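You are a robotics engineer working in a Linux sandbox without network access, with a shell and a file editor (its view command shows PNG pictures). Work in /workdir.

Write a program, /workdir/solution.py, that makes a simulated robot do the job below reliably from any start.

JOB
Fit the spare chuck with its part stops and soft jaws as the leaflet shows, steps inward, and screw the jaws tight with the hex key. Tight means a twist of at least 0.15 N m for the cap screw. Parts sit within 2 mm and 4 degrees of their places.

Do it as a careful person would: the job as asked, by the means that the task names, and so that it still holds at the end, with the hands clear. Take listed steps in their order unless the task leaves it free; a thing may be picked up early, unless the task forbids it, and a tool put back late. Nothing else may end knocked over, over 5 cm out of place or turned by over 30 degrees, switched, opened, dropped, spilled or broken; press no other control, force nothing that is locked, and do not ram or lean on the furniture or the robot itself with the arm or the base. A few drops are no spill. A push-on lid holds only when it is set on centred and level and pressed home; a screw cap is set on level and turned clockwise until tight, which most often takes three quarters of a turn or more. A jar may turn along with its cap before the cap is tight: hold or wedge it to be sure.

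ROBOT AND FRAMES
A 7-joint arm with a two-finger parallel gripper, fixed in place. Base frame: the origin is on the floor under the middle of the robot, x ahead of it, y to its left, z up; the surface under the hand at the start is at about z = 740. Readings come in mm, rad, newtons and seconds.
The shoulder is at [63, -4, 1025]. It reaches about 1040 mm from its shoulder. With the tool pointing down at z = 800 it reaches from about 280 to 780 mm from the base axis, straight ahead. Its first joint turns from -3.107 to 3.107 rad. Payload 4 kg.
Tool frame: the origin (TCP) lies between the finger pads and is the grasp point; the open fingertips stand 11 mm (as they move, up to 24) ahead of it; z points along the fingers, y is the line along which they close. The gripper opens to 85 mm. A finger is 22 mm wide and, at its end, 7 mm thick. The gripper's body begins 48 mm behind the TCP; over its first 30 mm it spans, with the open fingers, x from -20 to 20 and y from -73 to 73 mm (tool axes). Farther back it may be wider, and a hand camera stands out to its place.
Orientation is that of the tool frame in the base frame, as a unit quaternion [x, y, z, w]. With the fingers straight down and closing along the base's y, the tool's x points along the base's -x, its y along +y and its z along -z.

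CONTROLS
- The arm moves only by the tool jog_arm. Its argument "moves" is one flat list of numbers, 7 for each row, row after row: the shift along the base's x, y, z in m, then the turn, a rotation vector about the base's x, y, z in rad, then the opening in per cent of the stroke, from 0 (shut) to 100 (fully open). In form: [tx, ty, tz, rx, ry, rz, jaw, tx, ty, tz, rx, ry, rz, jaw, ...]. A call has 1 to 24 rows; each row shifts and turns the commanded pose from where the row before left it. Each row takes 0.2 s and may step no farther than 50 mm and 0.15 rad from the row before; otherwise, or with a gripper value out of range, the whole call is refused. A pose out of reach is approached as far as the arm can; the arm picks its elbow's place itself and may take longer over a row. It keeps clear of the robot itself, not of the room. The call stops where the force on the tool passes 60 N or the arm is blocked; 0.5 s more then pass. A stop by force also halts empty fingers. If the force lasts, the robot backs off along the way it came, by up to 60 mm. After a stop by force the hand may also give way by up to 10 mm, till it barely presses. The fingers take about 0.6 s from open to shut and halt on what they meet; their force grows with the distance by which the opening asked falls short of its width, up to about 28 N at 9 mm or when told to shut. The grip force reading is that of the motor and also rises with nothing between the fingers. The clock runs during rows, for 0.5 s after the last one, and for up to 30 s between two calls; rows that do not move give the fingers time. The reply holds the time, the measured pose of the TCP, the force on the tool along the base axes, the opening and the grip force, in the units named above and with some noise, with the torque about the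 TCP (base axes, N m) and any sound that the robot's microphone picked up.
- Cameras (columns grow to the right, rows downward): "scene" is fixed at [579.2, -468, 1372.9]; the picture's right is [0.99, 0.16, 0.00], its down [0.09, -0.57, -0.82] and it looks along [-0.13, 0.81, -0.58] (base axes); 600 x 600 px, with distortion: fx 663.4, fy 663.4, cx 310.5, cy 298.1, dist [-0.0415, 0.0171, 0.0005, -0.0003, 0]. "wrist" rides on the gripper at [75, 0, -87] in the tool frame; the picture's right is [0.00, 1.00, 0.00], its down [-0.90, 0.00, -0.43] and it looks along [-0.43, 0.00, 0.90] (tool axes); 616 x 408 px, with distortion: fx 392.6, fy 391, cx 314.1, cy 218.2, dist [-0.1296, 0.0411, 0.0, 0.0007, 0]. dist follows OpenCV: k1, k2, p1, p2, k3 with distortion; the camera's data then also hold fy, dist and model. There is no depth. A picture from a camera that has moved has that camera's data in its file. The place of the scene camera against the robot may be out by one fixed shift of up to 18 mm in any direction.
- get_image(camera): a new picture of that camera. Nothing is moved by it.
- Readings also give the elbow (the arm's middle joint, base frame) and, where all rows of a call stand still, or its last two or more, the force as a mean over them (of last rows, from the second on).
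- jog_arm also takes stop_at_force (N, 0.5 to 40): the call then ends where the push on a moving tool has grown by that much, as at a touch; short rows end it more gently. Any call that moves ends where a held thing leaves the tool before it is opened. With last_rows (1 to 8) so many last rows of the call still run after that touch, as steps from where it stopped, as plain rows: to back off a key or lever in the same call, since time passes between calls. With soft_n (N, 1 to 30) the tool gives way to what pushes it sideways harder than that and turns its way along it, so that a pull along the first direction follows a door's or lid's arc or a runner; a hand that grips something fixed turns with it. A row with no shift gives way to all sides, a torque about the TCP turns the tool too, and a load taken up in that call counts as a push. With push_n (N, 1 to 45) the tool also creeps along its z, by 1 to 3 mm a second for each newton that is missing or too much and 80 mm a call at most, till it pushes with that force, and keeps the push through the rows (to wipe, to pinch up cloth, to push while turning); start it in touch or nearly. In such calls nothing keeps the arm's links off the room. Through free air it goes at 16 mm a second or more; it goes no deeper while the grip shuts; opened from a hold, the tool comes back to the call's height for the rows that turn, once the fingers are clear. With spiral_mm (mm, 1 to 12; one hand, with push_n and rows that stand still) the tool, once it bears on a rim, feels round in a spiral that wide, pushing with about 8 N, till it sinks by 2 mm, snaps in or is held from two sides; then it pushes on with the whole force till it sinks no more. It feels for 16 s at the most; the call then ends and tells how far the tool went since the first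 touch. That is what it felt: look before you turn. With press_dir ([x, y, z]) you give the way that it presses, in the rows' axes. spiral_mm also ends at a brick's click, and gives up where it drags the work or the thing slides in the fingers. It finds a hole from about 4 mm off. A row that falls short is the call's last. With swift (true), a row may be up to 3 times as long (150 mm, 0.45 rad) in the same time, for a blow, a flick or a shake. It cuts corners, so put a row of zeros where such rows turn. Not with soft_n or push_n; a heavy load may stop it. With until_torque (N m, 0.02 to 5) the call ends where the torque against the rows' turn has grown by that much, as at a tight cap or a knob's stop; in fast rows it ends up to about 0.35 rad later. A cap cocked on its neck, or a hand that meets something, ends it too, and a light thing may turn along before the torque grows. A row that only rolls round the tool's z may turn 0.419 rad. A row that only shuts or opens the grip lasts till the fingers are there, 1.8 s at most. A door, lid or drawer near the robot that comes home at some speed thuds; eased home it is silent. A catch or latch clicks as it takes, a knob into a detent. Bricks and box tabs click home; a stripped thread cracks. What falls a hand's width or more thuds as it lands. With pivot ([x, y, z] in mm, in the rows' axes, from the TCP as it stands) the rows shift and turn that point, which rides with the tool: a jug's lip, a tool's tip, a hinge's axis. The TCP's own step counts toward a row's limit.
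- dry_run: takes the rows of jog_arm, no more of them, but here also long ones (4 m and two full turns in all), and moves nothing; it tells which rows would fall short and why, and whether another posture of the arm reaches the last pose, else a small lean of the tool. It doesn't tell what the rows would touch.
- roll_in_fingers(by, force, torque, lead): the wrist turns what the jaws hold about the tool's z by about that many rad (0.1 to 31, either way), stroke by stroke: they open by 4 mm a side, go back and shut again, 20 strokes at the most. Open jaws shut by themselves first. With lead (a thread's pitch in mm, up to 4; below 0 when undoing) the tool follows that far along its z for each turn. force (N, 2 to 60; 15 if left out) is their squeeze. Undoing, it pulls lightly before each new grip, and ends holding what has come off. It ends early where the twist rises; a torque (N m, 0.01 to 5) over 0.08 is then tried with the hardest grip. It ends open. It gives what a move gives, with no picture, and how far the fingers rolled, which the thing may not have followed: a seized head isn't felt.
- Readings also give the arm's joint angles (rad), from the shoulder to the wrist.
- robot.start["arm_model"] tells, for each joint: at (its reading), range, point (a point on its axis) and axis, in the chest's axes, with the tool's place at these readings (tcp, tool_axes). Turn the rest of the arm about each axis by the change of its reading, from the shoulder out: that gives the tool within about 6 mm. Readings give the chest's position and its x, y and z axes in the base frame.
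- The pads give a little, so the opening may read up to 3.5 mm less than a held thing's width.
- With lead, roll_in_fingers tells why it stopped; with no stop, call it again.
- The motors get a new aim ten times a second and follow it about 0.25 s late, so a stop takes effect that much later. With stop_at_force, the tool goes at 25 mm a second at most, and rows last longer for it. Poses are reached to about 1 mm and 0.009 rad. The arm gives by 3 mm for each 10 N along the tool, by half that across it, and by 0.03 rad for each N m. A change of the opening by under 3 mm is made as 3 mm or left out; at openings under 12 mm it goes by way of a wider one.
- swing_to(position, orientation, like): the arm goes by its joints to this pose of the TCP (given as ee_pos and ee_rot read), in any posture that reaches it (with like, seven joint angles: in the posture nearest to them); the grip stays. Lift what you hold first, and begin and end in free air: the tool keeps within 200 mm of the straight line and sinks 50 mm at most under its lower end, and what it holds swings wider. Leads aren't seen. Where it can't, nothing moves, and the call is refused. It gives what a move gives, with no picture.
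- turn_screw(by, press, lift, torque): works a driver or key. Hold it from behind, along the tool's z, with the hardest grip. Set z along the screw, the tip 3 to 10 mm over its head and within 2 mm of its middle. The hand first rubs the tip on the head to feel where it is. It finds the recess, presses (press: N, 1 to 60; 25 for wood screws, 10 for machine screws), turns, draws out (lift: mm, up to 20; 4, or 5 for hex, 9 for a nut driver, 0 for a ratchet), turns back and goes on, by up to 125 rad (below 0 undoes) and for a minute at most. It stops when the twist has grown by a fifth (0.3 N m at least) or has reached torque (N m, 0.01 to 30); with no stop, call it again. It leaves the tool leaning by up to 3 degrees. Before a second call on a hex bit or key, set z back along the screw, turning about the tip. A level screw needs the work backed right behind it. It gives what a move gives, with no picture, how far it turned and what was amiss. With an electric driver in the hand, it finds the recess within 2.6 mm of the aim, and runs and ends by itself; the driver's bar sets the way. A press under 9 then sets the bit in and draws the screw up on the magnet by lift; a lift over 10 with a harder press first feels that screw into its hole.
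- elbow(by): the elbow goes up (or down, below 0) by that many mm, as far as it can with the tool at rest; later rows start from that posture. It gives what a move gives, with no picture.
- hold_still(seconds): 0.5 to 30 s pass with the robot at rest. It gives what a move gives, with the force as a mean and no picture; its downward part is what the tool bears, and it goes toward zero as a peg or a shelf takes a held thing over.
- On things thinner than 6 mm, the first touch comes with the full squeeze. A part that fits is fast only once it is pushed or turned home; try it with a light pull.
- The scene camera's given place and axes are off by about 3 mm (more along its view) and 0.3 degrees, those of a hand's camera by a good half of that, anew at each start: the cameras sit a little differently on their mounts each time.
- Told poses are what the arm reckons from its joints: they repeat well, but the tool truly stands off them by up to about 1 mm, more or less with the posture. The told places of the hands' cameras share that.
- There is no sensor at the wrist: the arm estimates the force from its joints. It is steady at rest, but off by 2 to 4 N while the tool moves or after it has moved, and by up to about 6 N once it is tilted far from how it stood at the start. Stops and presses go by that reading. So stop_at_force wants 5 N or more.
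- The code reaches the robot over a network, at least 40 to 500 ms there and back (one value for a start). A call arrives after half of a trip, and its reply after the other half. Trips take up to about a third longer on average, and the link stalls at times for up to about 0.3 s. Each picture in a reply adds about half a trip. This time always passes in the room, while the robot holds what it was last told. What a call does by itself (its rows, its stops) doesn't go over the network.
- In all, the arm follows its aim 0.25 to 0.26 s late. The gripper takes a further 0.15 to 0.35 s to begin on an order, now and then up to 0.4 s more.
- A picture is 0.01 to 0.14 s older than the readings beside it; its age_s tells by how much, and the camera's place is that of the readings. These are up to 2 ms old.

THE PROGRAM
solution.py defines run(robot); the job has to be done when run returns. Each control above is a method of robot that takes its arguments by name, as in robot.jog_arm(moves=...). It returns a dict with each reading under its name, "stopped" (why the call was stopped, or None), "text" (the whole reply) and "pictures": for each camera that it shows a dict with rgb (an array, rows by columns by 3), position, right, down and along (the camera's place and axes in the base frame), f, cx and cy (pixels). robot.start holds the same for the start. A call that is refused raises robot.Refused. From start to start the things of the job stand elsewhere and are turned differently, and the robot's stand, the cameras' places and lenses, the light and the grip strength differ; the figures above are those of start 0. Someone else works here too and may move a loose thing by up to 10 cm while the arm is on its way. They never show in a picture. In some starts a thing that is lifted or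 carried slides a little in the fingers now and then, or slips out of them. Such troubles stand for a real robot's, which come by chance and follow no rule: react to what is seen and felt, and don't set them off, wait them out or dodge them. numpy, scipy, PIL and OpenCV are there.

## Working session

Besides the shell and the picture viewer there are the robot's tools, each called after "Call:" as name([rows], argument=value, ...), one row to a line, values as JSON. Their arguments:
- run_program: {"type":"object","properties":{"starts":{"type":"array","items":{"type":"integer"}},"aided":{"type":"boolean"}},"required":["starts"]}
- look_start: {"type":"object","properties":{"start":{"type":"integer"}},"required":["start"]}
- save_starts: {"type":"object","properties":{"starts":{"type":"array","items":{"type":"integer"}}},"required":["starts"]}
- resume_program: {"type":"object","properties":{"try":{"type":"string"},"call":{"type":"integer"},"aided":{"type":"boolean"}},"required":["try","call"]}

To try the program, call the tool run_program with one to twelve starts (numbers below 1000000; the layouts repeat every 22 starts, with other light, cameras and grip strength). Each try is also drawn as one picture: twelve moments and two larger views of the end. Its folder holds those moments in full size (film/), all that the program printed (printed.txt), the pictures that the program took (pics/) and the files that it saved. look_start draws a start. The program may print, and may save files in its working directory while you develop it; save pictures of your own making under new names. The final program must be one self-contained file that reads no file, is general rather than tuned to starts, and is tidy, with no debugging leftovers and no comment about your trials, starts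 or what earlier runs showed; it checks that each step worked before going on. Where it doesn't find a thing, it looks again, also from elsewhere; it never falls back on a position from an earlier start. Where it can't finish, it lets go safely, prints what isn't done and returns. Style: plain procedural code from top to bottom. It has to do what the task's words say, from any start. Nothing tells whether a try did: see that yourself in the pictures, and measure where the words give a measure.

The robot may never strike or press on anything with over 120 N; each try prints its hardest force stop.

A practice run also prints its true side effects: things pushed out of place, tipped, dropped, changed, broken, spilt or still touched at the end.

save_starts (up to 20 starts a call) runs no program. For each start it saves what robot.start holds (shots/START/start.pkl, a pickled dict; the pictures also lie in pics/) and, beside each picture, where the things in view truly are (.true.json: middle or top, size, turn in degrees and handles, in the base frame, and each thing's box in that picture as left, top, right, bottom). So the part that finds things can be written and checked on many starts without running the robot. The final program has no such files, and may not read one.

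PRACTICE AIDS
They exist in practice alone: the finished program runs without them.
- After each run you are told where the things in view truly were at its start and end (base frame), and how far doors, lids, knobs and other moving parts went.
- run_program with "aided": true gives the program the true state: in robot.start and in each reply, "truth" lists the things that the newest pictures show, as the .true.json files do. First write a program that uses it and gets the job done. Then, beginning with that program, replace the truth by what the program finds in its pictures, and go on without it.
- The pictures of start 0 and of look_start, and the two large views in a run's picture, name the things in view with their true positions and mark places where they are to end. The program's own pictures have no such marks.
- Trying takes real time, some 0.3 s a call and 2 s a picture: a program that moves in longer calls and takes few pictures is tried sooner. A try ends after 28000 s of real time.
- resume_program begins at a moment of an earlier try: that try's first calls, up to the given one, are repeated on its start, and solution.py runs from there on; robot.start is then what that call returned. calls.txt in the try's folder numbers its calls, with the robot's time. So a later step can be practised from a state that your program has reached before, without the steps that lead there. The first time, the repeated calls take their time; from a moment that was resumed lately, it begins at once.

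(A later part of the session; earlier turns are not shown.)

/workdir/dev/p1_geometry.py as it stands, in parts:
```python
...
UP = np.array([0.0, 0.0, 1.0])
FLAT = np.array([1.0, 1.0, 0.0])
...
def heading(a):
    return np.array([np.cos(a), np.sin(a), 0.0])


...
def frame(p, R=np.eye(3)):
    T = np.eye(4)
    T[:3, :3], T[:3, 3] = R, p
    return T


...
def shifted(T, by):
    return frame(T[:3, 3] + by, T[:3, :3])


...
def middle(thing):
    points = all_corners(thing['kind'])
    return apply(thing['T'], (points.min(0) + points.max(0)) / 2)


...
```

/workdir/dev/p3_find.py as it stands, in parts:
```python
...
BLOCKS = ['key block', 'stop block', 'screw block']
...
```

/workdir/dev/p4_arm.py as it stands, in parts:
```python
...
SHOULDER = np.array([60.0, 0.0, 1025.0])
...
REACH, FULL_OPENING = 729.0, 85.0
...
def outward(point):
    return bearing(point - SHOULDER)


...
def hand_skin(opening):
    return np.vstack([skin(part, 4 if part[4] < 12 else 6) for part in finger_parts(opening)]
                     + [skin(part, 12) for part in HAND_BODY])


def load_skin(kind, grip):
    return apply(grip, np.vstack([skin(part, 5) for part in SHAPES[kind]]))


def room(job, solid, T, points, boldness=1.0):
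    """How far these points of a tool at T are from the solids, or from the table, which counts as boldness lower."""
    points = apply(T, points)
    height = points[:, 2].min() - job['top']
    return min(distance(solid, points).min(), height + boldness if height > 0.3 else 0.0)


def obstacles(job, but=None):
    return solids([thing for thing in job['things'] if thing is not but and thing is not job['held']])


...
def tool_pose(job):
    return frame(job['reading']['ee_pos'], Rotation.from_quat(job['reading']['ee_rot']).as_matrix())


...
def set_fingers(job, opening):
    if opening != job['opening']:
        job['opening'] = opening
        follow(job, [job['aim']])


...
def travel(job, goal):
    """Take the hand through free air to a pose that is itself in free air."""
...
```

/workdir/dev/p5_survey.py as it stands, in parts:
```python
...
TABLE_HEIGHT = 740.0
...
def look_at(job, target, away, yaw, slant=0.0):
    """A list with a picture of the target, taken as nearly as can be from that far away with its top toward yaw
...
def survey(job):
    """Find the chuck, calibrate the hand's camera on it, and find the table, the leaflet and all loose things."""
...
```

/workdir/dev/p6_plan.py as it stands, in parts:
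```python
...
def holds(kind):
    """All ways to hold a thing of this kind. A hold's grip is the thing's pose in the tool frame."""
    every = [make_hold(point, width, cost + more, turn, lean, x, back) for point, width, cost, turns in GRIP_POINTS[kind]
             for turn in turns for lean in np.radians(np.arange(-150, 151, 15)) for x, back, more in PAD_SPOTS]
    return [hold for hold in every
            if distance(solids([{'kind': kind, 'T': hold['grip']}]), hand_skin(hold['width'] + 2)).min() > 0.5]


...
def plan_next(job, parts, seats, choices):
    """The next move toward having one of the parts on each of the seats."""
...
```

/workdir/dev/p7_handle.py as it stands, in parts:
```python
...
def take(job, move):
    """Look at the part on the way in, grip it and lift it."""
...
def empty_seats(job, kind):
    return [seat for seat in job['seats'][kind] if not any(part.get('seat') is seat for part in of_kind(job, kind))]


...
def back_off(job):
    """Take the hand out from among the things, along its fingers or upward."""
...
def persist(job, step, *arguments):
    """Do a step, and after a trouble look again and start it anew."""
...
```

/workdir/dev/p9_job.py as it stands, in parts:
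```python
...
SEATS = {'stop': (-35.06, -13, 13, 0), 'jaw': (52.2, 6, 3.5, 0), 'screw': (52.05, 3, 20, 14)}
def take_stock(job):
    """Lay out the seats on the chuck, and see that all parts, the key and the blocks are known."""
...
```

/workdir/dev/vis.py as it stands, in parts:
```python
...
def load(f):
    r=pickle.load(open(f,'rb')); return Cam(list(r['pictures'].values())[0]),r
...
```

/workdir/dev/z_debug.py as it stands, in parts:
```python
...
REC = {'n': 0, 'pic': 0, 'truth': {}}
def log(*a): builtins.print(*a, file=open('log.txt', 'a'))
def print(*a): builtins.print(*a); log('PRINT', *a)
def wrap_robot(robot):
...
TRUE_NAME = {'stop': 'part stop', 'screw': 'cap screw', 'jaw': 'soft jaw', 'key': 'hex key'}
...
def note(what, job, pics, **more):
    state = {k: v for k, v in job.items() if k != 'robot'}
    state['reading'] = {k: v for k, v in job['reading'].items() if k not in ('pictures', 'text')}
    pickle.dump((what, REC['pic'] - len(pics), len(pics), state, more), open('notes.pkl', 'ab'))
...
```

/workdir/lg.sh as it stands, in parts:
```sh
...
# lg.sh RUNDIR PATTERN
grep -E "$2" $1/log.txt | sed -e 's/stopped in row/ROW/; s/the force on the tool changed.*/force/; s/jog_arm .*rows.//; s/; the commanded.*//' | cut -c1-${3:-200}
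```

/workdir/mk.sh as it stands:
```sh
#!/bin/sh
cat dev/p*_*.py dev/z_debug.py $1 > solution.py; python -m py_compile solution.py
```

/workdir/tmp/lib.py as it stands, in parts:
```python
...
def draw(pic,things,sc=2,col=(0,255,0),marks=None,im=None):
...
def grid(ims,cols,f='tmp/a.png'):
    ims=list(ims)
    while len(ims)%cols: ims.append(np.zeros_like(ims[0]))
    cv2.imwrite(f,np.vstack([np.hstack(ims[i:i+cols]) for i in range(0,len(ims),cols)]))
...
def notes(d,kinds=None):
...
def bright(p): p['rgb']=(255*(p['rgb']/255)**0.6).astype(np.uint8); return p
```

```bash
cd /workdir; sed -n 385,500p runs/025_start1/log.txt | sed -e 's/ T\[.*q\[[^]]*\]//; s/stopped in row/ROW/; s/the force on the tool changed.*/force/' | cut -c1-220
```

```text
#322 t576.0 swing_to {'position': [933.9, -89.17, 994.66]} -> [934.1, -89.7, 993.5] w15.9 F[1.6, 1.2, -2.8] 
#323 t577.8 swing_to {'position': [910.61, -111.51, 966.0]} -> [910.8, -112.0, 965.5] w15.9 F[-1.9, 1.6, -3.3] 
#324 t579.4 swing_to {'position': [887.81, -125.12, 942.79]} -> [887.8, -125.6, 942.8] w15.9 F[-0.2, 1.3, -2.2] 
#325 t581.0 swing_to {'position': [866.8, -131.43, 926.41]} -> [866.7, -131.8, 927.0] w15.9 F[0.7, 1.1, -1.8] 
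#326 t582.6 swing_to {'position': [848.49, -132.28, 917.91]} -> [848.7, -132.2, 917.9] w15.9 F[-0.2, 0.8, -1.4] 
#327 t584.2 swing_to {'position': [833.3, -129.75, 917.99]} -> [833.2, -129.7, 918.6] w15.9 F[-1.4, -1.0, -0.2] 
#328 t585.8 swing_to {'position': [821.17, -126.06, 926.94]} -> [821.2, -125.9, 926.5] w15.9 F[-1.6, 1.5, -0.7] 
#329 t587.4 swing_to {'position': [811.53, -123.33, 944.66]} -> [811.2, -123.7, 944.2] w15.9 F[-2.2, -0.7, 0.1] 
#330 t589.0 swing_to {'position': [803.39, -123.47, 970.6]} -> [803.3, -124.0, 971.0] w15.9 F[-3.1, 0.0, 1.1] 
#331 t590.6 swing_to {'position': [795.38, -128.03, 1003.86]} -> [795.0, -128.1, 1004.0] w15.9 F[-2.7, -1.0, -0.6] 
#332 t592.2 swing_to {'position': [785.94, -138.07, 1043.17]} -> [785.6, -138.1, 1043.6] w15.9 F[-3.4, 0.4, 0.6] 
#333 t593.8 swing_to {'position': [784.87, -139.76, 883.17]} -> [785.0, -139.9, 883.3] w15.9 F[-3.3, -0.9, 0.8] 
#335 picture 64
  grip 10 [-0.25 -0.09  0.65] -6.2 tip [ 4.77  8.21 -0.01] [0.31 0.64] 0.45
    key mid [ 795.5  -126.11  837.6 ] yaw -119.9 tilt 7.6 score 0.82 TRUE [795.0, -126.0, 836.0] yaw 60.0 tilt 3 z [787.0, 884.0]
  anchor screw block [ 0.19 -1.07 -0.03] 1.0 0.1
#336 t596.2 jog_arm {'moves': '3 rows'} -> [785.3, -139.2, 876.0] w15.9 F[-3.2, -0.8, 1.3] 
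#337 t597.5 jog_arm {'moves': '4 rows'} -> [785.5, -139.3, 865.0] w15.9 F[-2.0, 0.1, 1.0] 
#338 t599.2 jog_arm {'moves': '12 rows', 'stop_at_force': 8.0} -> [785.1, -138.8, 862.4] w15.9 F[-2.1, 1.0, 2.3] {'stopped': "ROW 6: force
  sunk 0 [-0.29  0.22 21.99]
#340 picture 65
  grip 1 [-0.32  0.02  0.01] -0.6 tip [0.67 0.95 0.02] [0.52 0.63] 0.72
    key mid [ 793.46 -128.66  815.31] yaw -120.0 tilt 3.0 score 0.82 TRUE [793.0, -129.0, 813.0] yaw 60.0 tilt 6 z [763.0, 864.0]
#341 t601.3 jog_arm {'moves': '2 rows'} -> [785.0, -139.1, 866.2] w15.9 F[-2.4, 0.4, 0.2] 
#342 t602.3 jog_arm {'moves': '2 rows'} -> [785.7, -139.0, 864.8] w15.9 F[-1.9, 0.4, 0.0] 
#343 t603.9 jog_arm {'moves': '12 rows', 'stop_at_force': 8.0} -> [786.0, -139.2, 862.4] w15.9 F[-2.4, 0.6, 1.7] {'stopped': "ROW 5: force
  sunk 1 [ 1.01  0.05 21.9 ]
#344 t604.8 jog_arm {'moves': '2 rows'} -> [786.2, -139.3, 866.5] w15.9 F[-3.2, 0.5, 0.7] 
#345 t605.8 jog_arm {'moves': '2 rows'} -> [784.6, -138.2, 865.3] w15.9 F[-3.1, 0.5, 0.3] 
#346 t607.5 jog_arm {'moves': '12 rows', 'stop_at_force': 8.0} -> [785.1, -138.4, 862.4] w15.9 F[-2.6, -0.4, 1.9] {'stopped': "ROW 6: force
  sunk 2 [ 0.11  0.85 21.9 ]
#347 t608.4 jog_arm {'moves': '2 rows'} -> [784.8, -138.5, 865.8] w15.9 F[-2.5, -0.3, 0.9] 
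#348 t609.4 jog_arm {'moves': '2 rows'} -> [784.9, -140.1, 864.7] w15.9 F[-2.3, -0.8, 1.7] 
#349 t611.0 jog_arm {'moves': '12 rows', 'stop_at_force': 8.0} -> [785.0, -140.0, 862.6] w15.9 F[-2.8, -1.0, 2.4] {'stopped': "ROW 6: force
  sunk 3 [-0.09 -0.6  22.11]
#350 t612.0 jog_arm {'moves': '2 rows'} -> [784.6, -140.0, 866.2] w15.9 F[-2.3, -0.4, 0.9] 
#351 t612.9 jog_arm {'moves': '2 rows'} -> [786.0, -137.3, 865.0] w15.9 F[-1.8, 0.3, 2.0] 
#352 t614.6 jog_arm {'moves': '12 rows', 'stop_at_force': 8.0} -> [786.4, -137.5, 862.0] w15.9 F[-2.4, 0.9, 3.1] {'stopped': "ROW 5: force
  sunk 4 [ 1.38  1.81 21.5 ]
#353 t615.5 jog_arm {'moves': '2 rows'} -> [786.5, -137.6, 866.0] w15.9 F[-2.2, 1.1, 2.0] 
#354 t616.5 jog_arm {'moves': '2 rows'} -> [784.8, -138.1, 865.4] w15.9 F[-1.8, 2.1, 0.7] 
#355 t618.2 jog_arm {'moves': '12 rows', 'stop_at_force': 8.0} -> [784.8, -137.8, 862.3] w15.9 F[-2.0, 1.5, 1.3] {'stopped': "ROW 6: force
  sunk 5 [-0.29  1.6  21.81]
#356 t619.2 jog_arm {'moves': '2 rows'} -> [784.6, -137.8, 866.0] w15.9 F[-2.8, 0.9, -0.2] 
#357 t620.1 jog_arm {'moves': '2 rows'} -> [784.0, -138.8, 864.9] w15.9 F[-2.8, 1.1, 0.0] 
#358 t621.8 jog_arm {'moves': '12 rows', 'stop_at_force': 8.0} -> [783.5, -139.6, 862.3] w15.9 F[-2.4, 0.1, 1.6] {'stopped': "ROW 5: force
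  sunk 6 [-1.59 -0.2  21.81]
#359 t622.7 jog_arm {'moves': '2 rows'} -> [783.7, -138.9, 865.7] w15.9 F[-2.4, -0.1, 1.2] 
#360 t623.7 jog_arm {'moves': '2 rows'} -> [784.1, -140.7, 864.6] w15.9 F[-2.2, -0.7, 0.8] 
#361 t625.4 jog_arm {'moves': '12 rows', 'stop_at_force': 8.0} -> [784.1, -140.6, 862.4] w15.9 F[-2.9, -0.4, 1.1] {'stopped': "ROW 6: force
  sunk 7 [-0.99 -1.2  21.91]
#362 t626.3 jog_arm {'moves': '2 rows'} -> [783.8, -140.7, 866.3] w15.9 F[-2.4, -0.3, 0.1] 
#363 t627.2 jog_arm {'moves': '2 rows'} -> [785.3, -140.4, 865.3] w15.9 F[-2.1, -0.5, 1.3] 
#364 t628.9 jog_arm {'moves': '12 rows', 'stop_at_force': 8.0} -> [785.7, -140.5, 862.4] w15.9 F[-1.3, -0.7, 2.6] {'stopped': "ROW 6: force
  sunk 8 [ 0.61 -1.1  21.91]
#365 t629.9 jog_arm {'moves': '2 rows'} -> [785.4, -140.6, 866.5] w15.9 F[-1.0, -0.1, -0.3] 
#366 t630.8 jog_arm {'moves': '2 rows'} -> [786.1, -139.8, 865.1] w15.9 F[-1.2, -0.1, 0.5] 
#367 t632.5 jog_arm {'moves': '12 rows', 'stop_at_force': 8.0} -> [786.5, -139.7, 862.2] w15.9 F[-2.4, -0.9, 1.9] {'stopped': "ROW 5: force
  sunk 9 [ 1.41 -0.3  21.71]
#368 t633.4 jog_arm {'moves': '2 rows'} -> [786.6, -139.6, 866.4] w15.9 F[-2.9, -0.6, 0.7] 
#369 t634.5 jog_arm {'moves': '3 rows'} -> [785.4, -138.5, 885.1] w15.9 F[-1.9, -1.8, -0.3] 
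#371 picture 66
  grip 10 [-0.26 -0.13 -0.71] -0.4 tip [0.48 0.76 0.72] [0.61 0.63] 0.68
    key mid [ 793.81 -128.2   838.42] yaw -119.9 tilt 3.0 score 0.82 TRUE [793.0, -130.0, 836.0] yaw 60.0 tilt 6 z [785.0, 887.0]
  anchor screw block [ 0.55 -0.56 -0.01] 1.0 0.26
#372 t636.7 jog_arm {'moves': '2 rows'} -> [785.3, -139.4, 875.9] w15.9 F[-2.3, -0.3, 0.5] 
#373 t638.1 jog_arm {'moves': '4 rows'} -> [785.6, -139.7, 865.1] w15.9 F[-1.0, -0.4, -0.3] 
#374 t639.6 jog_arm {'moves': '12 rows', 'stop_at_force': 8.0} -> [785.7, -140.1, 862.6] w15.9 F[-1.5, -0.7, 1.5] {'stopped': "ROW 5: force
  sunk 0 [ 0.39 -0.12 22.71]
#376 picture 67
  grip 1 [-0.21  0.01 -0.02] -0.6 tip [0.32 1.03 0.02] [0.44 0.63] 0.7
    key mid [ 794.27 -129.67  816.03] yaw -120.0 tilt 3.0 score 0.82 TRUE [793.0, -131.0, 813.0] yaw 60.0 tilt 7 z [762.0, 865.0]
#377 t641.7 jog_arm {'moves': '2 rows'} -> [785.6, -140.0, 866.4] w15.9 F[-1.1, -0.4, -0.1] 
#378 t642.7 jog_arm {'moves': '2 rows'} -> [786.4, -140.3, 864.2] w15.9 F[-1.6, -0.2, 0.5] 
#379 t644.2 jog_arm {'moves': '12 rows', 'stop_at_force': 8.0} -> [786.3, -140.4, 862.5] w15.9 F[-2.1, -0.8, 1.1] {'stopped': "ROW 5: force
  sunk 1 [ 0.68  0.04 22.5 ]
#380 t645.2 jog_arm {'moves': '2 rows'} -> [786.2, -140.6, 866.6] w15.9 F[-1.6, -1.5, -0.5] 
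#381 t646.2 jog_arm {'moves': '2 rows'} -> [784.8, -139.2, 864.9] w15.9 F[-1.7, -1.1, 0.6] 
#382 t647.8 jog_arm {'moves': '12 rows', 'stop_at_force': 8.0} -> [785.2, -139.3, 862.7] w15.9 F[-1.9, -1.0, 1.9] {'stopped': "ROW 5: force
  sunk 2 [-0.33  1.13 22.71]
#383 t648.7 jog_arm {'moves': '2 rows'} -> [784.9, -139.6, 866.1] w15.9 F[-1.0, -1.1, 0.8] 
#384 t649.7 jog_arm {'moves': '2 rows'} -> [784.9, -141.1, 864.8] w15.9 F[-0.5, -0.5, 0.6] 
#385 t651.2 jog_arm {'moves': '12 rows', 'stop_at_force': 8.0} -> [784.9, -141.2, 862.6] w15.9 F[-0.5, -0.3, 2.2] {'stopped': "ROW 5: force
  sunk 3 [-0.7  -0.82 22.59]
#386 t652.2 jog_arm {'moves': '2 rows'} -> [784.7, -141.1, 866.5] w15.9 F[-0.9, -0.3, 0.2] 
#387 t653.1 jog_arm {'moves': '2 rows'} -> [786.0, -138.8, 864.9] w15.9 F[-1.6, -1.0, 0.6] 
#388 t654.8 jog_arm {'moves': '12 rows', 'stop_at_force': 8.0} -> [786.1, -138.9, 862.8] w15.9 F[-1.0, -1.0, 1.1] {'stopped': "ROW 6: force
  sunk 4 [ 0.57  1.53 22.81]
#389 t655.7 jog_arm {'moves': '2 rows'} -> [786.0, -139.2, 866.0] w15.9 F[-1.2, 0.3, -1.1] 
#390 t656.7 jog_arm {'moves': '2 rows'} -> [784.6, -138.1, 864.5] w15.9 F[-1.0, 0.0, -1.1] 
#391 t658.2 jog_arm {'moves': '12 rows', 'stop_at_force': 8.0} -> [784.8, -138.0, 862.6] w15.9 F[-1.6, -0.5, 0.8] {'stopped': "ROW 5: force
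  sunk 5 [-0.73  2.43 22.61]
#392 t659.1 jog_arm {'moves': '2 rows'} -> [784.5, -138.6, 866.0] w15.9 F[-1.5, -0.6, 0.1] 
#393 t660.1 jog_arm {'moves': '2 rows'} -> [783.4, -140.1, 864.5] w15.9 F[-1.5, -0.6, 0.3] 
#394 t661.7 jog_arm {'moves': '12 rows', 'stop_at_force': 8.0} -> [783.4, -140.0, 862.7] w15.9 F[-0.6, -0.7, 2.2] {'stopped': "ROW 5: force
  sunk 6 [-2.22  0.44 22.7 ]
#395 t662.6 jog_arm {'moves': '2 rows'} -> [783.4, -140.1, 866.4] w15.9 F[-1.9, -1.2, 0.8] 
#396 t663.6 jog_arm {'moves': '2 rows'} -> [784.4, -141.3, 864.9] w15.9 F[-2.2, -1.1, -0.6] 
#397 t665.2 jog_arm {'moves': '12 rows', 'stop_at_force': 8.0} -> [784.6, -141.2, 862.7] w15.9 F[-2.3, 0.3, 0.6] {'stopped': "ROW 5: force
  sunk 7 [-0.93 -0.77 22.71]
#398 t666.1 jog_arm {'moves': '2 rows'} -> [784.3, -141.3, 866.6] w15.9 F[-2.8, 0.4, -2.0] 
#399 t667.1 jog_arm {'moves': '2 rows'} -> [785.7, -141.2, 864.1] w15.9 F[-3.4, 0.8, -1.1] 
#400 t668.6 jog_arm {'moves': '12 rows', 'stop_at_force': 8.0} -> [785.9, -141.4, 862.7] w15.9 F[-2.4, 2.6, 0.9] {'stopped': "ROW 5: force
  sunk 8 [ 0.37 -0.97 22.71]
#401 t669.5 jog_arm {'moves': '2 rows'} -> [785.6, -141.5, 866.3] w15.9 F[-2.6, 0.8, 0.2] 
#402 t670.5 jog_arm {'moves': '2 rows'} -> [786.5, -140.6, 864.7] w15.9 F[-3.4, 0.0, 0.9] 
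#403 t672.0 jog_arm {'moves': '12 rows', 'stop_at_force': 8.0} -> [787.0, -140.4, 862.6] w15.9 F[-3.3, -0.6, 3.0] {'stopped': "ROW 5: force
  sunk 9 [ 1.47  0.03 22.61]
#404 t673.0 jog_arm {'moves': '2 rows'} -> [786.9, -140.6, 866.4] w15.9 F[-2.2, -0.5, 0.8] 
#405 t674.1 jog_arm {'moves': '3 rows'} -> [785.7, -139.5, 884.3] w15.9 F[-3.5, -0.5, 0.7] 
PRINT trouble: the key does not go in
MILESTONE 405
#406 t677.5 jog_arm {'moves': '14 rows', 'stop_at_force': 25} -> [785.2, -140.3, 944.8] w15.9 F[-2.8, 0.0, 0.3] 
MOVE key   r747 cost 1.4 w15.9 hc0 | take c1.4 lean 55 open 29.9 span 566 | put c1.4 lean 55 open 29.9 span 566 -> screw block
MILESTONE 406
#407 t684.1 swing_to {'position': [844.83, -187.12, 884.63]} -> [844.9, -187.1, 884.9] w15.9 F[0.1, 1.3, -2.4] 
```

```bash
cd /workdir; cat > tmp/t30.py <<'E'
exec(open('/workdir/tmp/lib.py').read())
ims=[]
for d,k in (('runs/025_start13',1),('runs/025_start4',2)):
    L=list(notes(d,['restock']))
    print(len(L),[len(x[1]) for x in L])
    L=[x for x in L if x[3]['margin']==220]
    what,pics,job,more=L[k]
    for p in pics[:3]: ims.append(draw(bright(p),[],1))
grid(ims,3)
E
OMP_NUM_THREADS=1 python tmp/t30.py
```

```text
6 [3, 3, 3, 3, 3, 3]
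11 [3, 3, 3, 3, 3, 13, 3, 3, 3, 3, 3]
```

View /workdir/tmp/a.png

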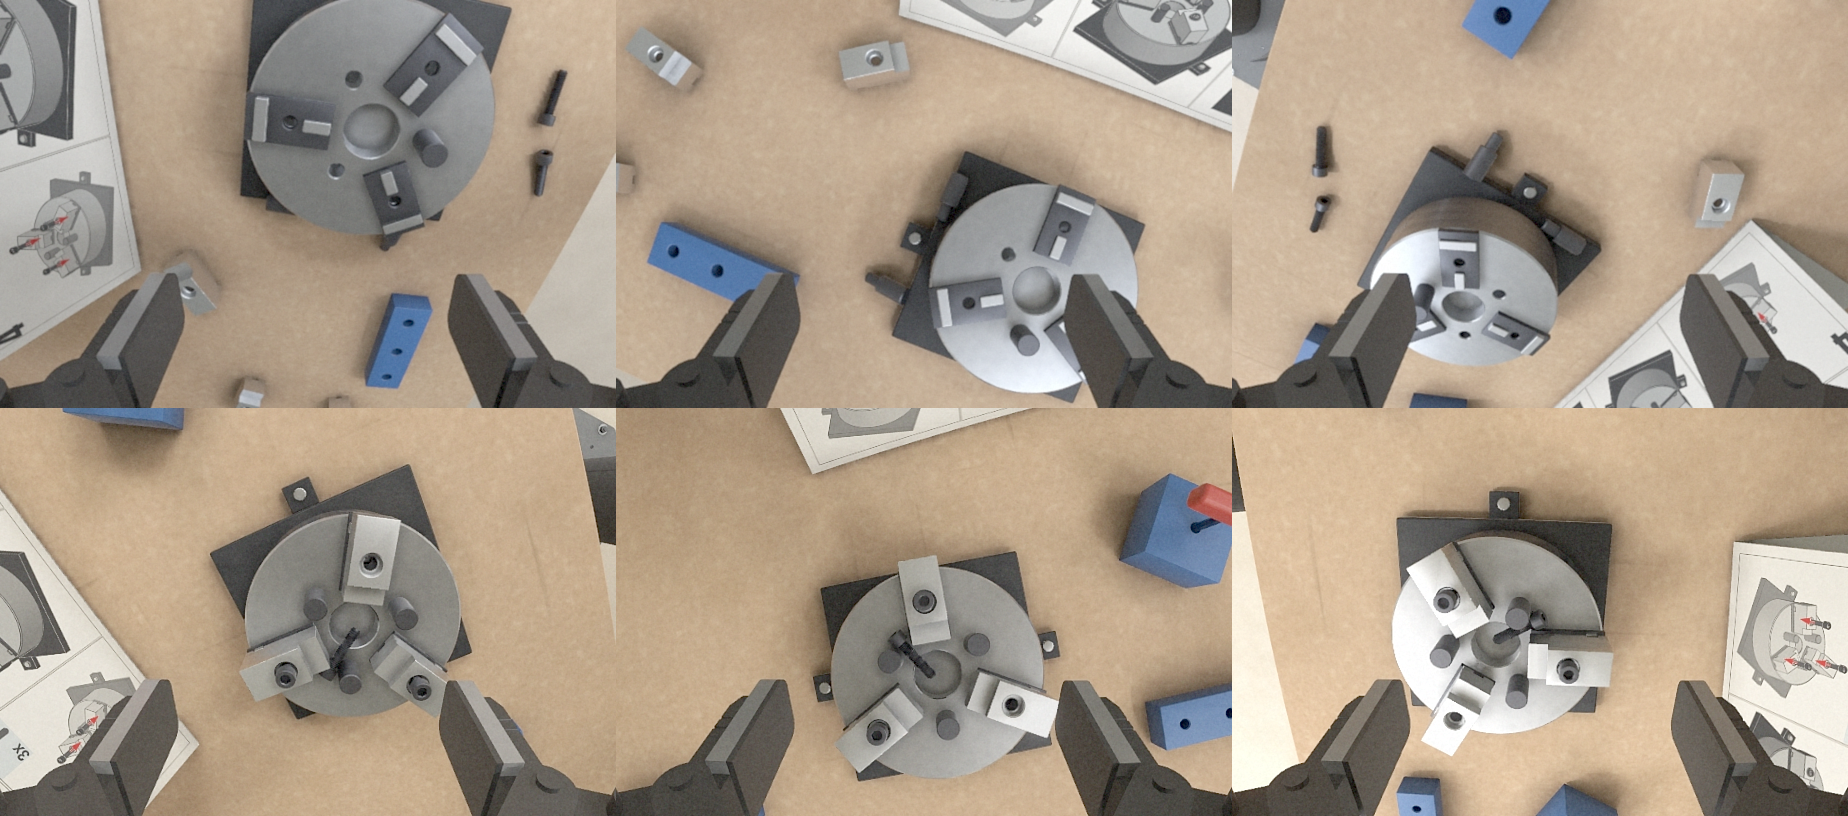

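```bash
cd /workdir; ls -t tmp | head -30; ls data | head; du -sh runs; df -h . | tail -1; grep -l "plan_next\|plan_move" tmp/*.py; python - <<'E'
import pickle
f=open('runs/025_start13/record.pkl','rb')
last=None
while True:
    try: n,k,r=pickle.load(f)
    except EOFError: break
    if n=='get_image': last=r
for u in last['truth']: print(u)
E
```

```text
a.png
t30.py
dev_old1
sl.py
x3.py
t23.py
t22.py
variant
xh.py
t21.py
t20.py
t19.py
t17.py
t18.py
lib.py
x2.py
t13.py
o2.txt
o1.txt
t14.py
t16.py
t15.py
b.png
t12.py
rp
replay.py
t11.py
t10.py
x1.py
t9.py
0
1
10
11
13
15
17
18
2
3
2.7G	runs
/dev/vda        252G  4.4G   77G   6% /
tmp/t13.py
tmp/t14.py
tmp/t16.py
{'name': 'part stop', 'centre': [612.0, 258.0, 752.0], 'size': [16.0, 16.0, 41.0], 'yaw': 174.0, 'tilt': 67, 'foot_top_z': [736.0, 769.0]}
{'name': 'soft jaw', 'centre': [603.0, 547.0, 755.0], 'size': [56.0, 26.0, 30.0], 'yaw': 108.0, 'tilt': 0, 'foot_top_z': [740.0, 770.0]}
{'name': 'part stop', 'centre': [625.0, 150.0, 808.0], 'size': [16.0, 16.0, 41.0], 'yaw': -106.0, 'tilt': 0, 'foot_top_z': [788.0, 829.0]}
{'name': 'soft jaw', 'centre': [727.0, 525.0, 755.0], 'size': [56.0, 26.0, 30.0], 'yaw': 75.0, 'tilt': 0, 'foot_top_z': [740.0, 770.0]}
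{'name': 'part stop', 'centre': [704.0, 235.0, 760.0], 'size': [16.0, 16.0, 41.0], 'yaw': 87.0, 'tilt': 90, 'foot_top_z': [750.0, 770.0]}
{'name': 'soft jaw', 'centre': [789.0, 338.0, 755.0], 'size': [56.0, 26.0, 30.0], 'yaw': 124.0, 'tilt': 0, 'foot_top_z': [740.0, 770.0]}
{'name': 'cap screw', 'centre': [513.0, 117.0, 745.0], 'size': [13.0, 13.0, 43.0], 'yaw': -160.0, 'tilt': 85, 'foot_top_z': [735.0, 755.0]}
{'name': 'cap screw', 'centre': [494.0, 182.0, 745.0], 'size': [13.0, 13.0, 43.0], 'yaw': 180.0, 'tilt': 85, 'foot_top_z': [735.0, 755.0]}
{'name': 'cap screw', 'centre': [663.0, -191.0, 745.0], 'size': [13.0, 13.0, 43.0], 'yaw': -75.0, 'tilt': 85, 'foot_top_z': [735.0, 755.0]}
{'name': 'stop block', 'centre': [570.0, 400.0, 751.0], 'size': [132.0, 40.0, 22.0], 'yaw': -90.0, 'tilt': 0, 'foot_top_z': [740.0, 762.0]}
```

```bash
cd /workdir; cat > tmp/t31.py <<'E'
exec(open('/workdir/tmp/lib.py').read())
ims=[]
for d in ('runs/025_start1','runs/025_start15'):
    L=[x for x in notes(d,['grip']) if x[2]['held']['kind']=='key' and x[2]['held']['width']<30]
    print(len(L))
    for what,pics,job,more in L[:3]:
        p=bright(pics[0]); ims.append(draw(p,[job['held']],1))
    while len(ims)%3: ims.append(0*ims[0])
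grid(ims,3)
E
OMP_NUM_THREADS=1 python tmp/t31.py; grep MOVE runs/025_start*/log.txt | grep "key " | cut -c1-200
```

```text
9
3
runs/025_start0/log.txt:MOVE key   r768 cost 1.7 w16 hc0 | take c1.0 lean 29 open 30 span 698 | put c0.7 lean 30 open 30 span 670 -> screw block
runs/025_start0/log.txt:MOVE key   r659 cost 0.0 w70 hc0 | take c0.0 lean 7 open 84 span 622 | put c0.0 lean 7 open 84 span 622 -> hand
runs/025_start1/log.txt:MOVE key   r927 cost 4.4 w16 hc0 | take c1.5 lean 59 open 30 span 684 | put c1.8 lean 61 open 30 span 692 -> screw block
runs/025_start1/log.txt:MOVE key   r747 cost 1.4 w15.9 hc0 | take c1.4 lean 55 open 29.9 span 566 | put c1.4 lean 55 open 29.9 span 566 -> screw block
runs/025_start1/log.txt:MOVE key   r824 cost 1.2 w15.9 hc0 | take c1.2 lean 48 open 29.9 span 629 | put c1.2 lean 48 open 29.9 span 629 -> table
runs/025_start1/log.txt:MOVE key   r586 cost 0.1 w70 hc0 | take c0.1 lean 3 open 84 span 611 | put c0.1 lean 3 open 84 span 611 -> hand
runs/025_start15/log.txt:MOVE key   r767 cost 1.9 w16 hc0 | take c1.1 lean 30 open 30 span 701 | put c0.7 lean 31 open 30 span 662 -> screw block
runs/025_start15/log.txt:MOVE key   r685 cost 0.1 w70 hc0 | take c0.1 lean 7 open 84 span 647 | put c0.1 lean 7 open 84 span 647 -> hand
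runs/025_start15/log.txt:MOVE key   r704 cost 0.1 w69.5 hc0 | take c0.1 lean 3 open 83.5 span 673 | put c0.1 lean 3 open 83.5 span 673 -> screw block
runs/025_start15/log.txt:MOVE key   r685 cost 0.1 w70 hc0 | take c0.1 lean 7 open 84 span 647 | put c0.1 lean 7 open 84 span 647 -> hand
runs/025_start15/log.txt:MOVE key   r649 cost 2.1 w69.5 hc0 | take c0.1 lean 3 open 83.5 span 672 | put c0.1 lean 3 open 83.5 span 672 -> screw block
runs/025_start15/log.txt:MOVE key   r685 cost 2.1 w16 hc0 | take c1.0 lean 32 open 30 span 637 | put c1.0 lean 30 open 30 span 701 -> key block
runs/025_start2/log.txt:MOVE key   r700 cost 1.0 w70 hc0 | take c1.0 lean 1 open 84 span 706 | put c1.0 lean 1 open 84 span 706 -> hand
runs/025_start2/log.txt:MOVE key   r549 cost 1.0 w69.7 hc0 | take c1.0 lean 1 open 83.7 span 706 | put c1.0 lean 1 open 83.7 span 706 -> key block
runs/025_start3/log.txt:MOVE key   r644 cost 0.0 w70 hc0 | take c0.0 lean 0 open 84 span 654 | put c0.0 lean 0 open 84 span 654 -> hand
runs/025_start3/log.txt:MOVE key   r494 cost 0.0 w69.7 hc0 | take c0.0 lean 2 open 83.7 span 647 | put c0.0 lean 2 open 83.7 span 647 -> key block
runs/025_start6/log.txt:MOVE key   r802 cost 1.1 w16 hc0 | take c0.4 lean 30 open 30 span 676 | put c0.7 lean 30 open 30 span 601 -> screw block
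runs/025_start6/log.txt:MOVE key   r591 cost 0.0 w70 hc0 | take c0.0 lean 7 open 84 span 554 | put c0.0 lean 7 open 84 span 554 -> hand
runs/025_start6/log.txt:MOVE key   r577 cost 1.3 w69.6 hc0 | take c0.2 lean 6 open 83.6 span 531 | put c0.2 lean 6 open 83.6 span 531 -> screw block
runs/025_start6/log.txt:MOVE key   r551 cost 1.1 w16 hc0 | take c0.6 lean 25 open 30 span 649 | put c0.4 lean 30 open 30 span 676 -> key block
```

View /workdir/tmp/a.png

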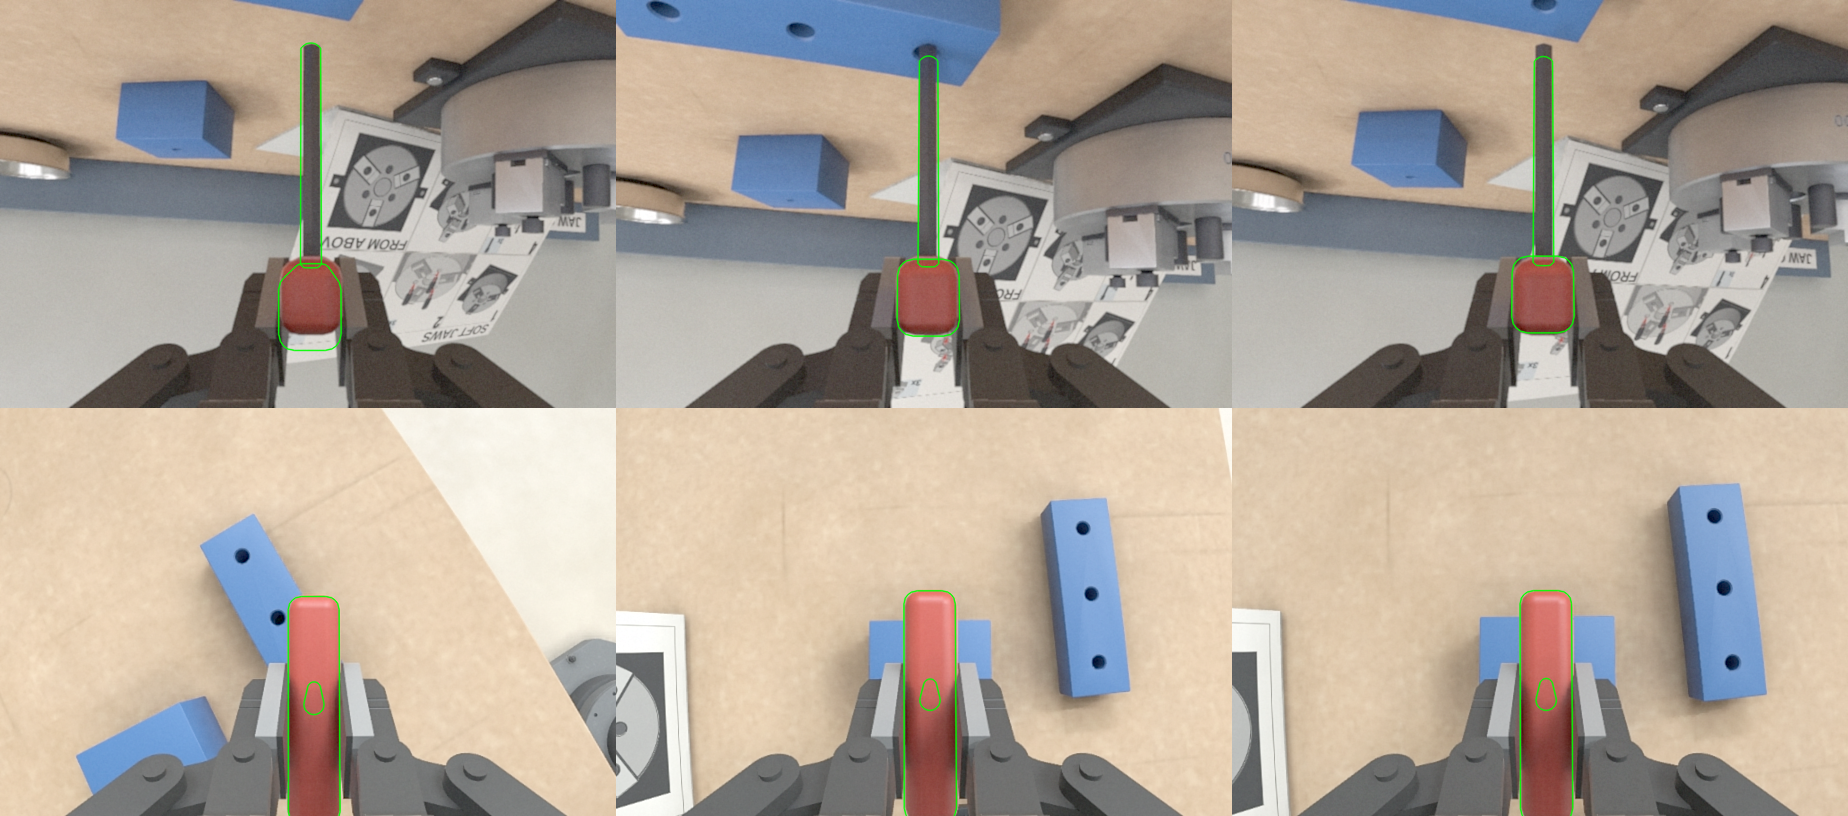

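```bash
cd /workdir; cat > tmp/xdrop.py <<'E'

def run(robot):
    robot = wrap_robot(robot)
    job = {'robot': robot, 'reading': robot.start, 'opening': FULL_OPENING, 'trim': np.eye(4), 'top': TABLE_HEIGHT, 'things': [], 'held': None}
    job['aim'] = tool_pose(job)
    rng = np.random.default_rng(int(abs(robot.start['ee_pos'][0] * 10 + robot.start['ee_pos'][1] * 70)))
    survey(job); take_stock(job)
    stage = rng.choice([0, 0, 1, 2, 2])
    try:
        for kind in list(SEATS)[:stage]: persist(job, fit_parts, kind)
    except Exception: log(traceback.format_exc())
    loose = [t for t in job['things'] if t['kind'] in ('stop', 'screw', 'jaw', 'key') and not (t['seat'] and t['seat']['anchor'] is job['chuck'])]
    dropped = []
    for i in rng.permutation(len(loose)):
        part = loose[i]; kind = part['kind']
        try:
            move = plan_next(job, [part], empty_seats(job, kind) if kind != 'key' else [None], holds(kind))
            take(job, move)
            u = rng.random(); c = job['chuck']['T'][:3, 3]
            blocks = [t for t in job['things'] if t['kind'] in BLOCKS and np.linalg.norm((t['T'][:3, 3] - SHOULDER)[:2]) < 700]
            if u < 0.4: target = c + rng.uniform(20, 75) * heading(rng.uniform(0, 7))
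            elif u < 0.72 or not blocks: target = c + rng.uniform(88, 118) * heading(rng.uniform(0, 7))
            elif u < 0.86: target = blocks[rng.integers(len(blocks))]['T'][:3, 3] + rng.uniform(0, 45) * heading(rng.uniform(0, 7))
            else: target = middle(part)
            R = move['take' if rng.random() < 0.5 else 'put']['T'][:3, :3]
            solid = obstacles(job); pts = np.vstack([hand_skin(40), load_skin(kind, part['grip'])])
            T = frame(target * FLAT + 760 * UP, R); T = shifted(T, (target - middle(dict(part, T=T @ part['grip']))) * FLAT)
            while room(job, solid, T, pts) < 22: T = shifted(T, 4 * UP)
            T = shifted(T, rng.uniform(5, 60) * UP)
            try: travel(job, T)
            except RuntimeError:
                if not job['held']: raise
            job['held'] = None
            set_fingers(job, min(85.0, part['width'] + 14))
        except (RuntimeError, robot.Refused) as e:
            log('PRINT', e); job['held'] = None; back_off(job)
        job['things'] = [t for t in job['things'] if t is not part]
        try:
            spot = middle(part) * FLAT + (job['top'] + 20) * UP
            set_fingers(job, FULL_OPENING)
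            pics, truth = [], []
            for turn, slant in [(-1.8, -0.35), (0, 0), (1.8, -0.35)]:
                pics += look_at(job, spot, 330, outward(spot) + turn, slant); truth += REC['truth']
            others = [middle(t) for t in job['things'] if t['kind'] == kind] + [np.array(u['centre']) for u in dropped if u['name'] == TRUE_NAME[kind]]
            new = [u for u in truth if u['name'] == TRUE_NAME[kind] and all(np.linalg.norm(o - u['centre']) > 7 for o in others)]
            new = min(new, key=lambda u: np.linalg.norm(spot - u['centre'])) if new else None
            log('DROP', kind, 'from', middle(part), '->', new)
            note('drop', job, pics, kind=kind, spot=spot, truth=new)
            if new:
                dropped.append(new); at = np.array(new['centre']) + rng.normal(0, 4, 3)
                pics = [p for turn, slant in [(-2.1, -0.43), (-0.7, -0.43), (0, 0.15), (0.7, -0.43), (2.1, -0.43)] for p in look_at(job, at, 220, outward(at) + turn, slant)]
                note('close', job, pics, kind=kind, spot=at, truth=new)
        except (RuntimeError, robot.Refused) as e: log('PRINT', e)
E
./mk.sh tmp/xdrop.py; for s in 0 1 2 3 4 6 13 15; do echo -n "$s: "; grep -E "^MOVE|sunk" runs/025_start$s/log.txt | awk '/^MOVE/{if(k)printf "%s:%d ",k,n; k=$2; n=0} /sunk/{n++} END{print k":"n}'; done
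```

```text
0: stop:1 stop:1 stop:1 jaw:1 jaw:0 jaw:1 jaw:1 screw:1 screw:1 screw:1 screw:1 key:1 key:0
1: stop:1 stop:1 stop:1 jaw:1 jaw:1 jaw:1 screw:1 screw:1 screw:1 key:20 key:20 key:1 key:0
2: stop:1 stop:0 stop:1 stop:1 jaw:1 jaw:1 jaw:1 screw:1 screw:1 screw:1 key:0 key:1
3: stop:1 stop:1 stop:1 jaw:1 jaw:1 jaw:1 screw:1 screw:1 screw:1 key:0 key:1
4: stop:0 stop:1 stop:0 stop:1 stop:1 jaw:1 jaw:1 jaw:1 screw:1 screw:1 screw:1 screw:0
6: stop:1 stop:1 stop:1 jaw:1 jaw:1 jaw:1 screw:1 screw:1 screw:1 key:1 key:0 key:1 key:1
13: stop:1 stop:0 stop:0
15: stop:1 stop:1 stop:1 jaw:1 jaw:1 jaw:0 jaw:1 screw:1 screw:1 screw:1 screw:1 key:1 key:0 key:1 key:0 key:1 key:4
```

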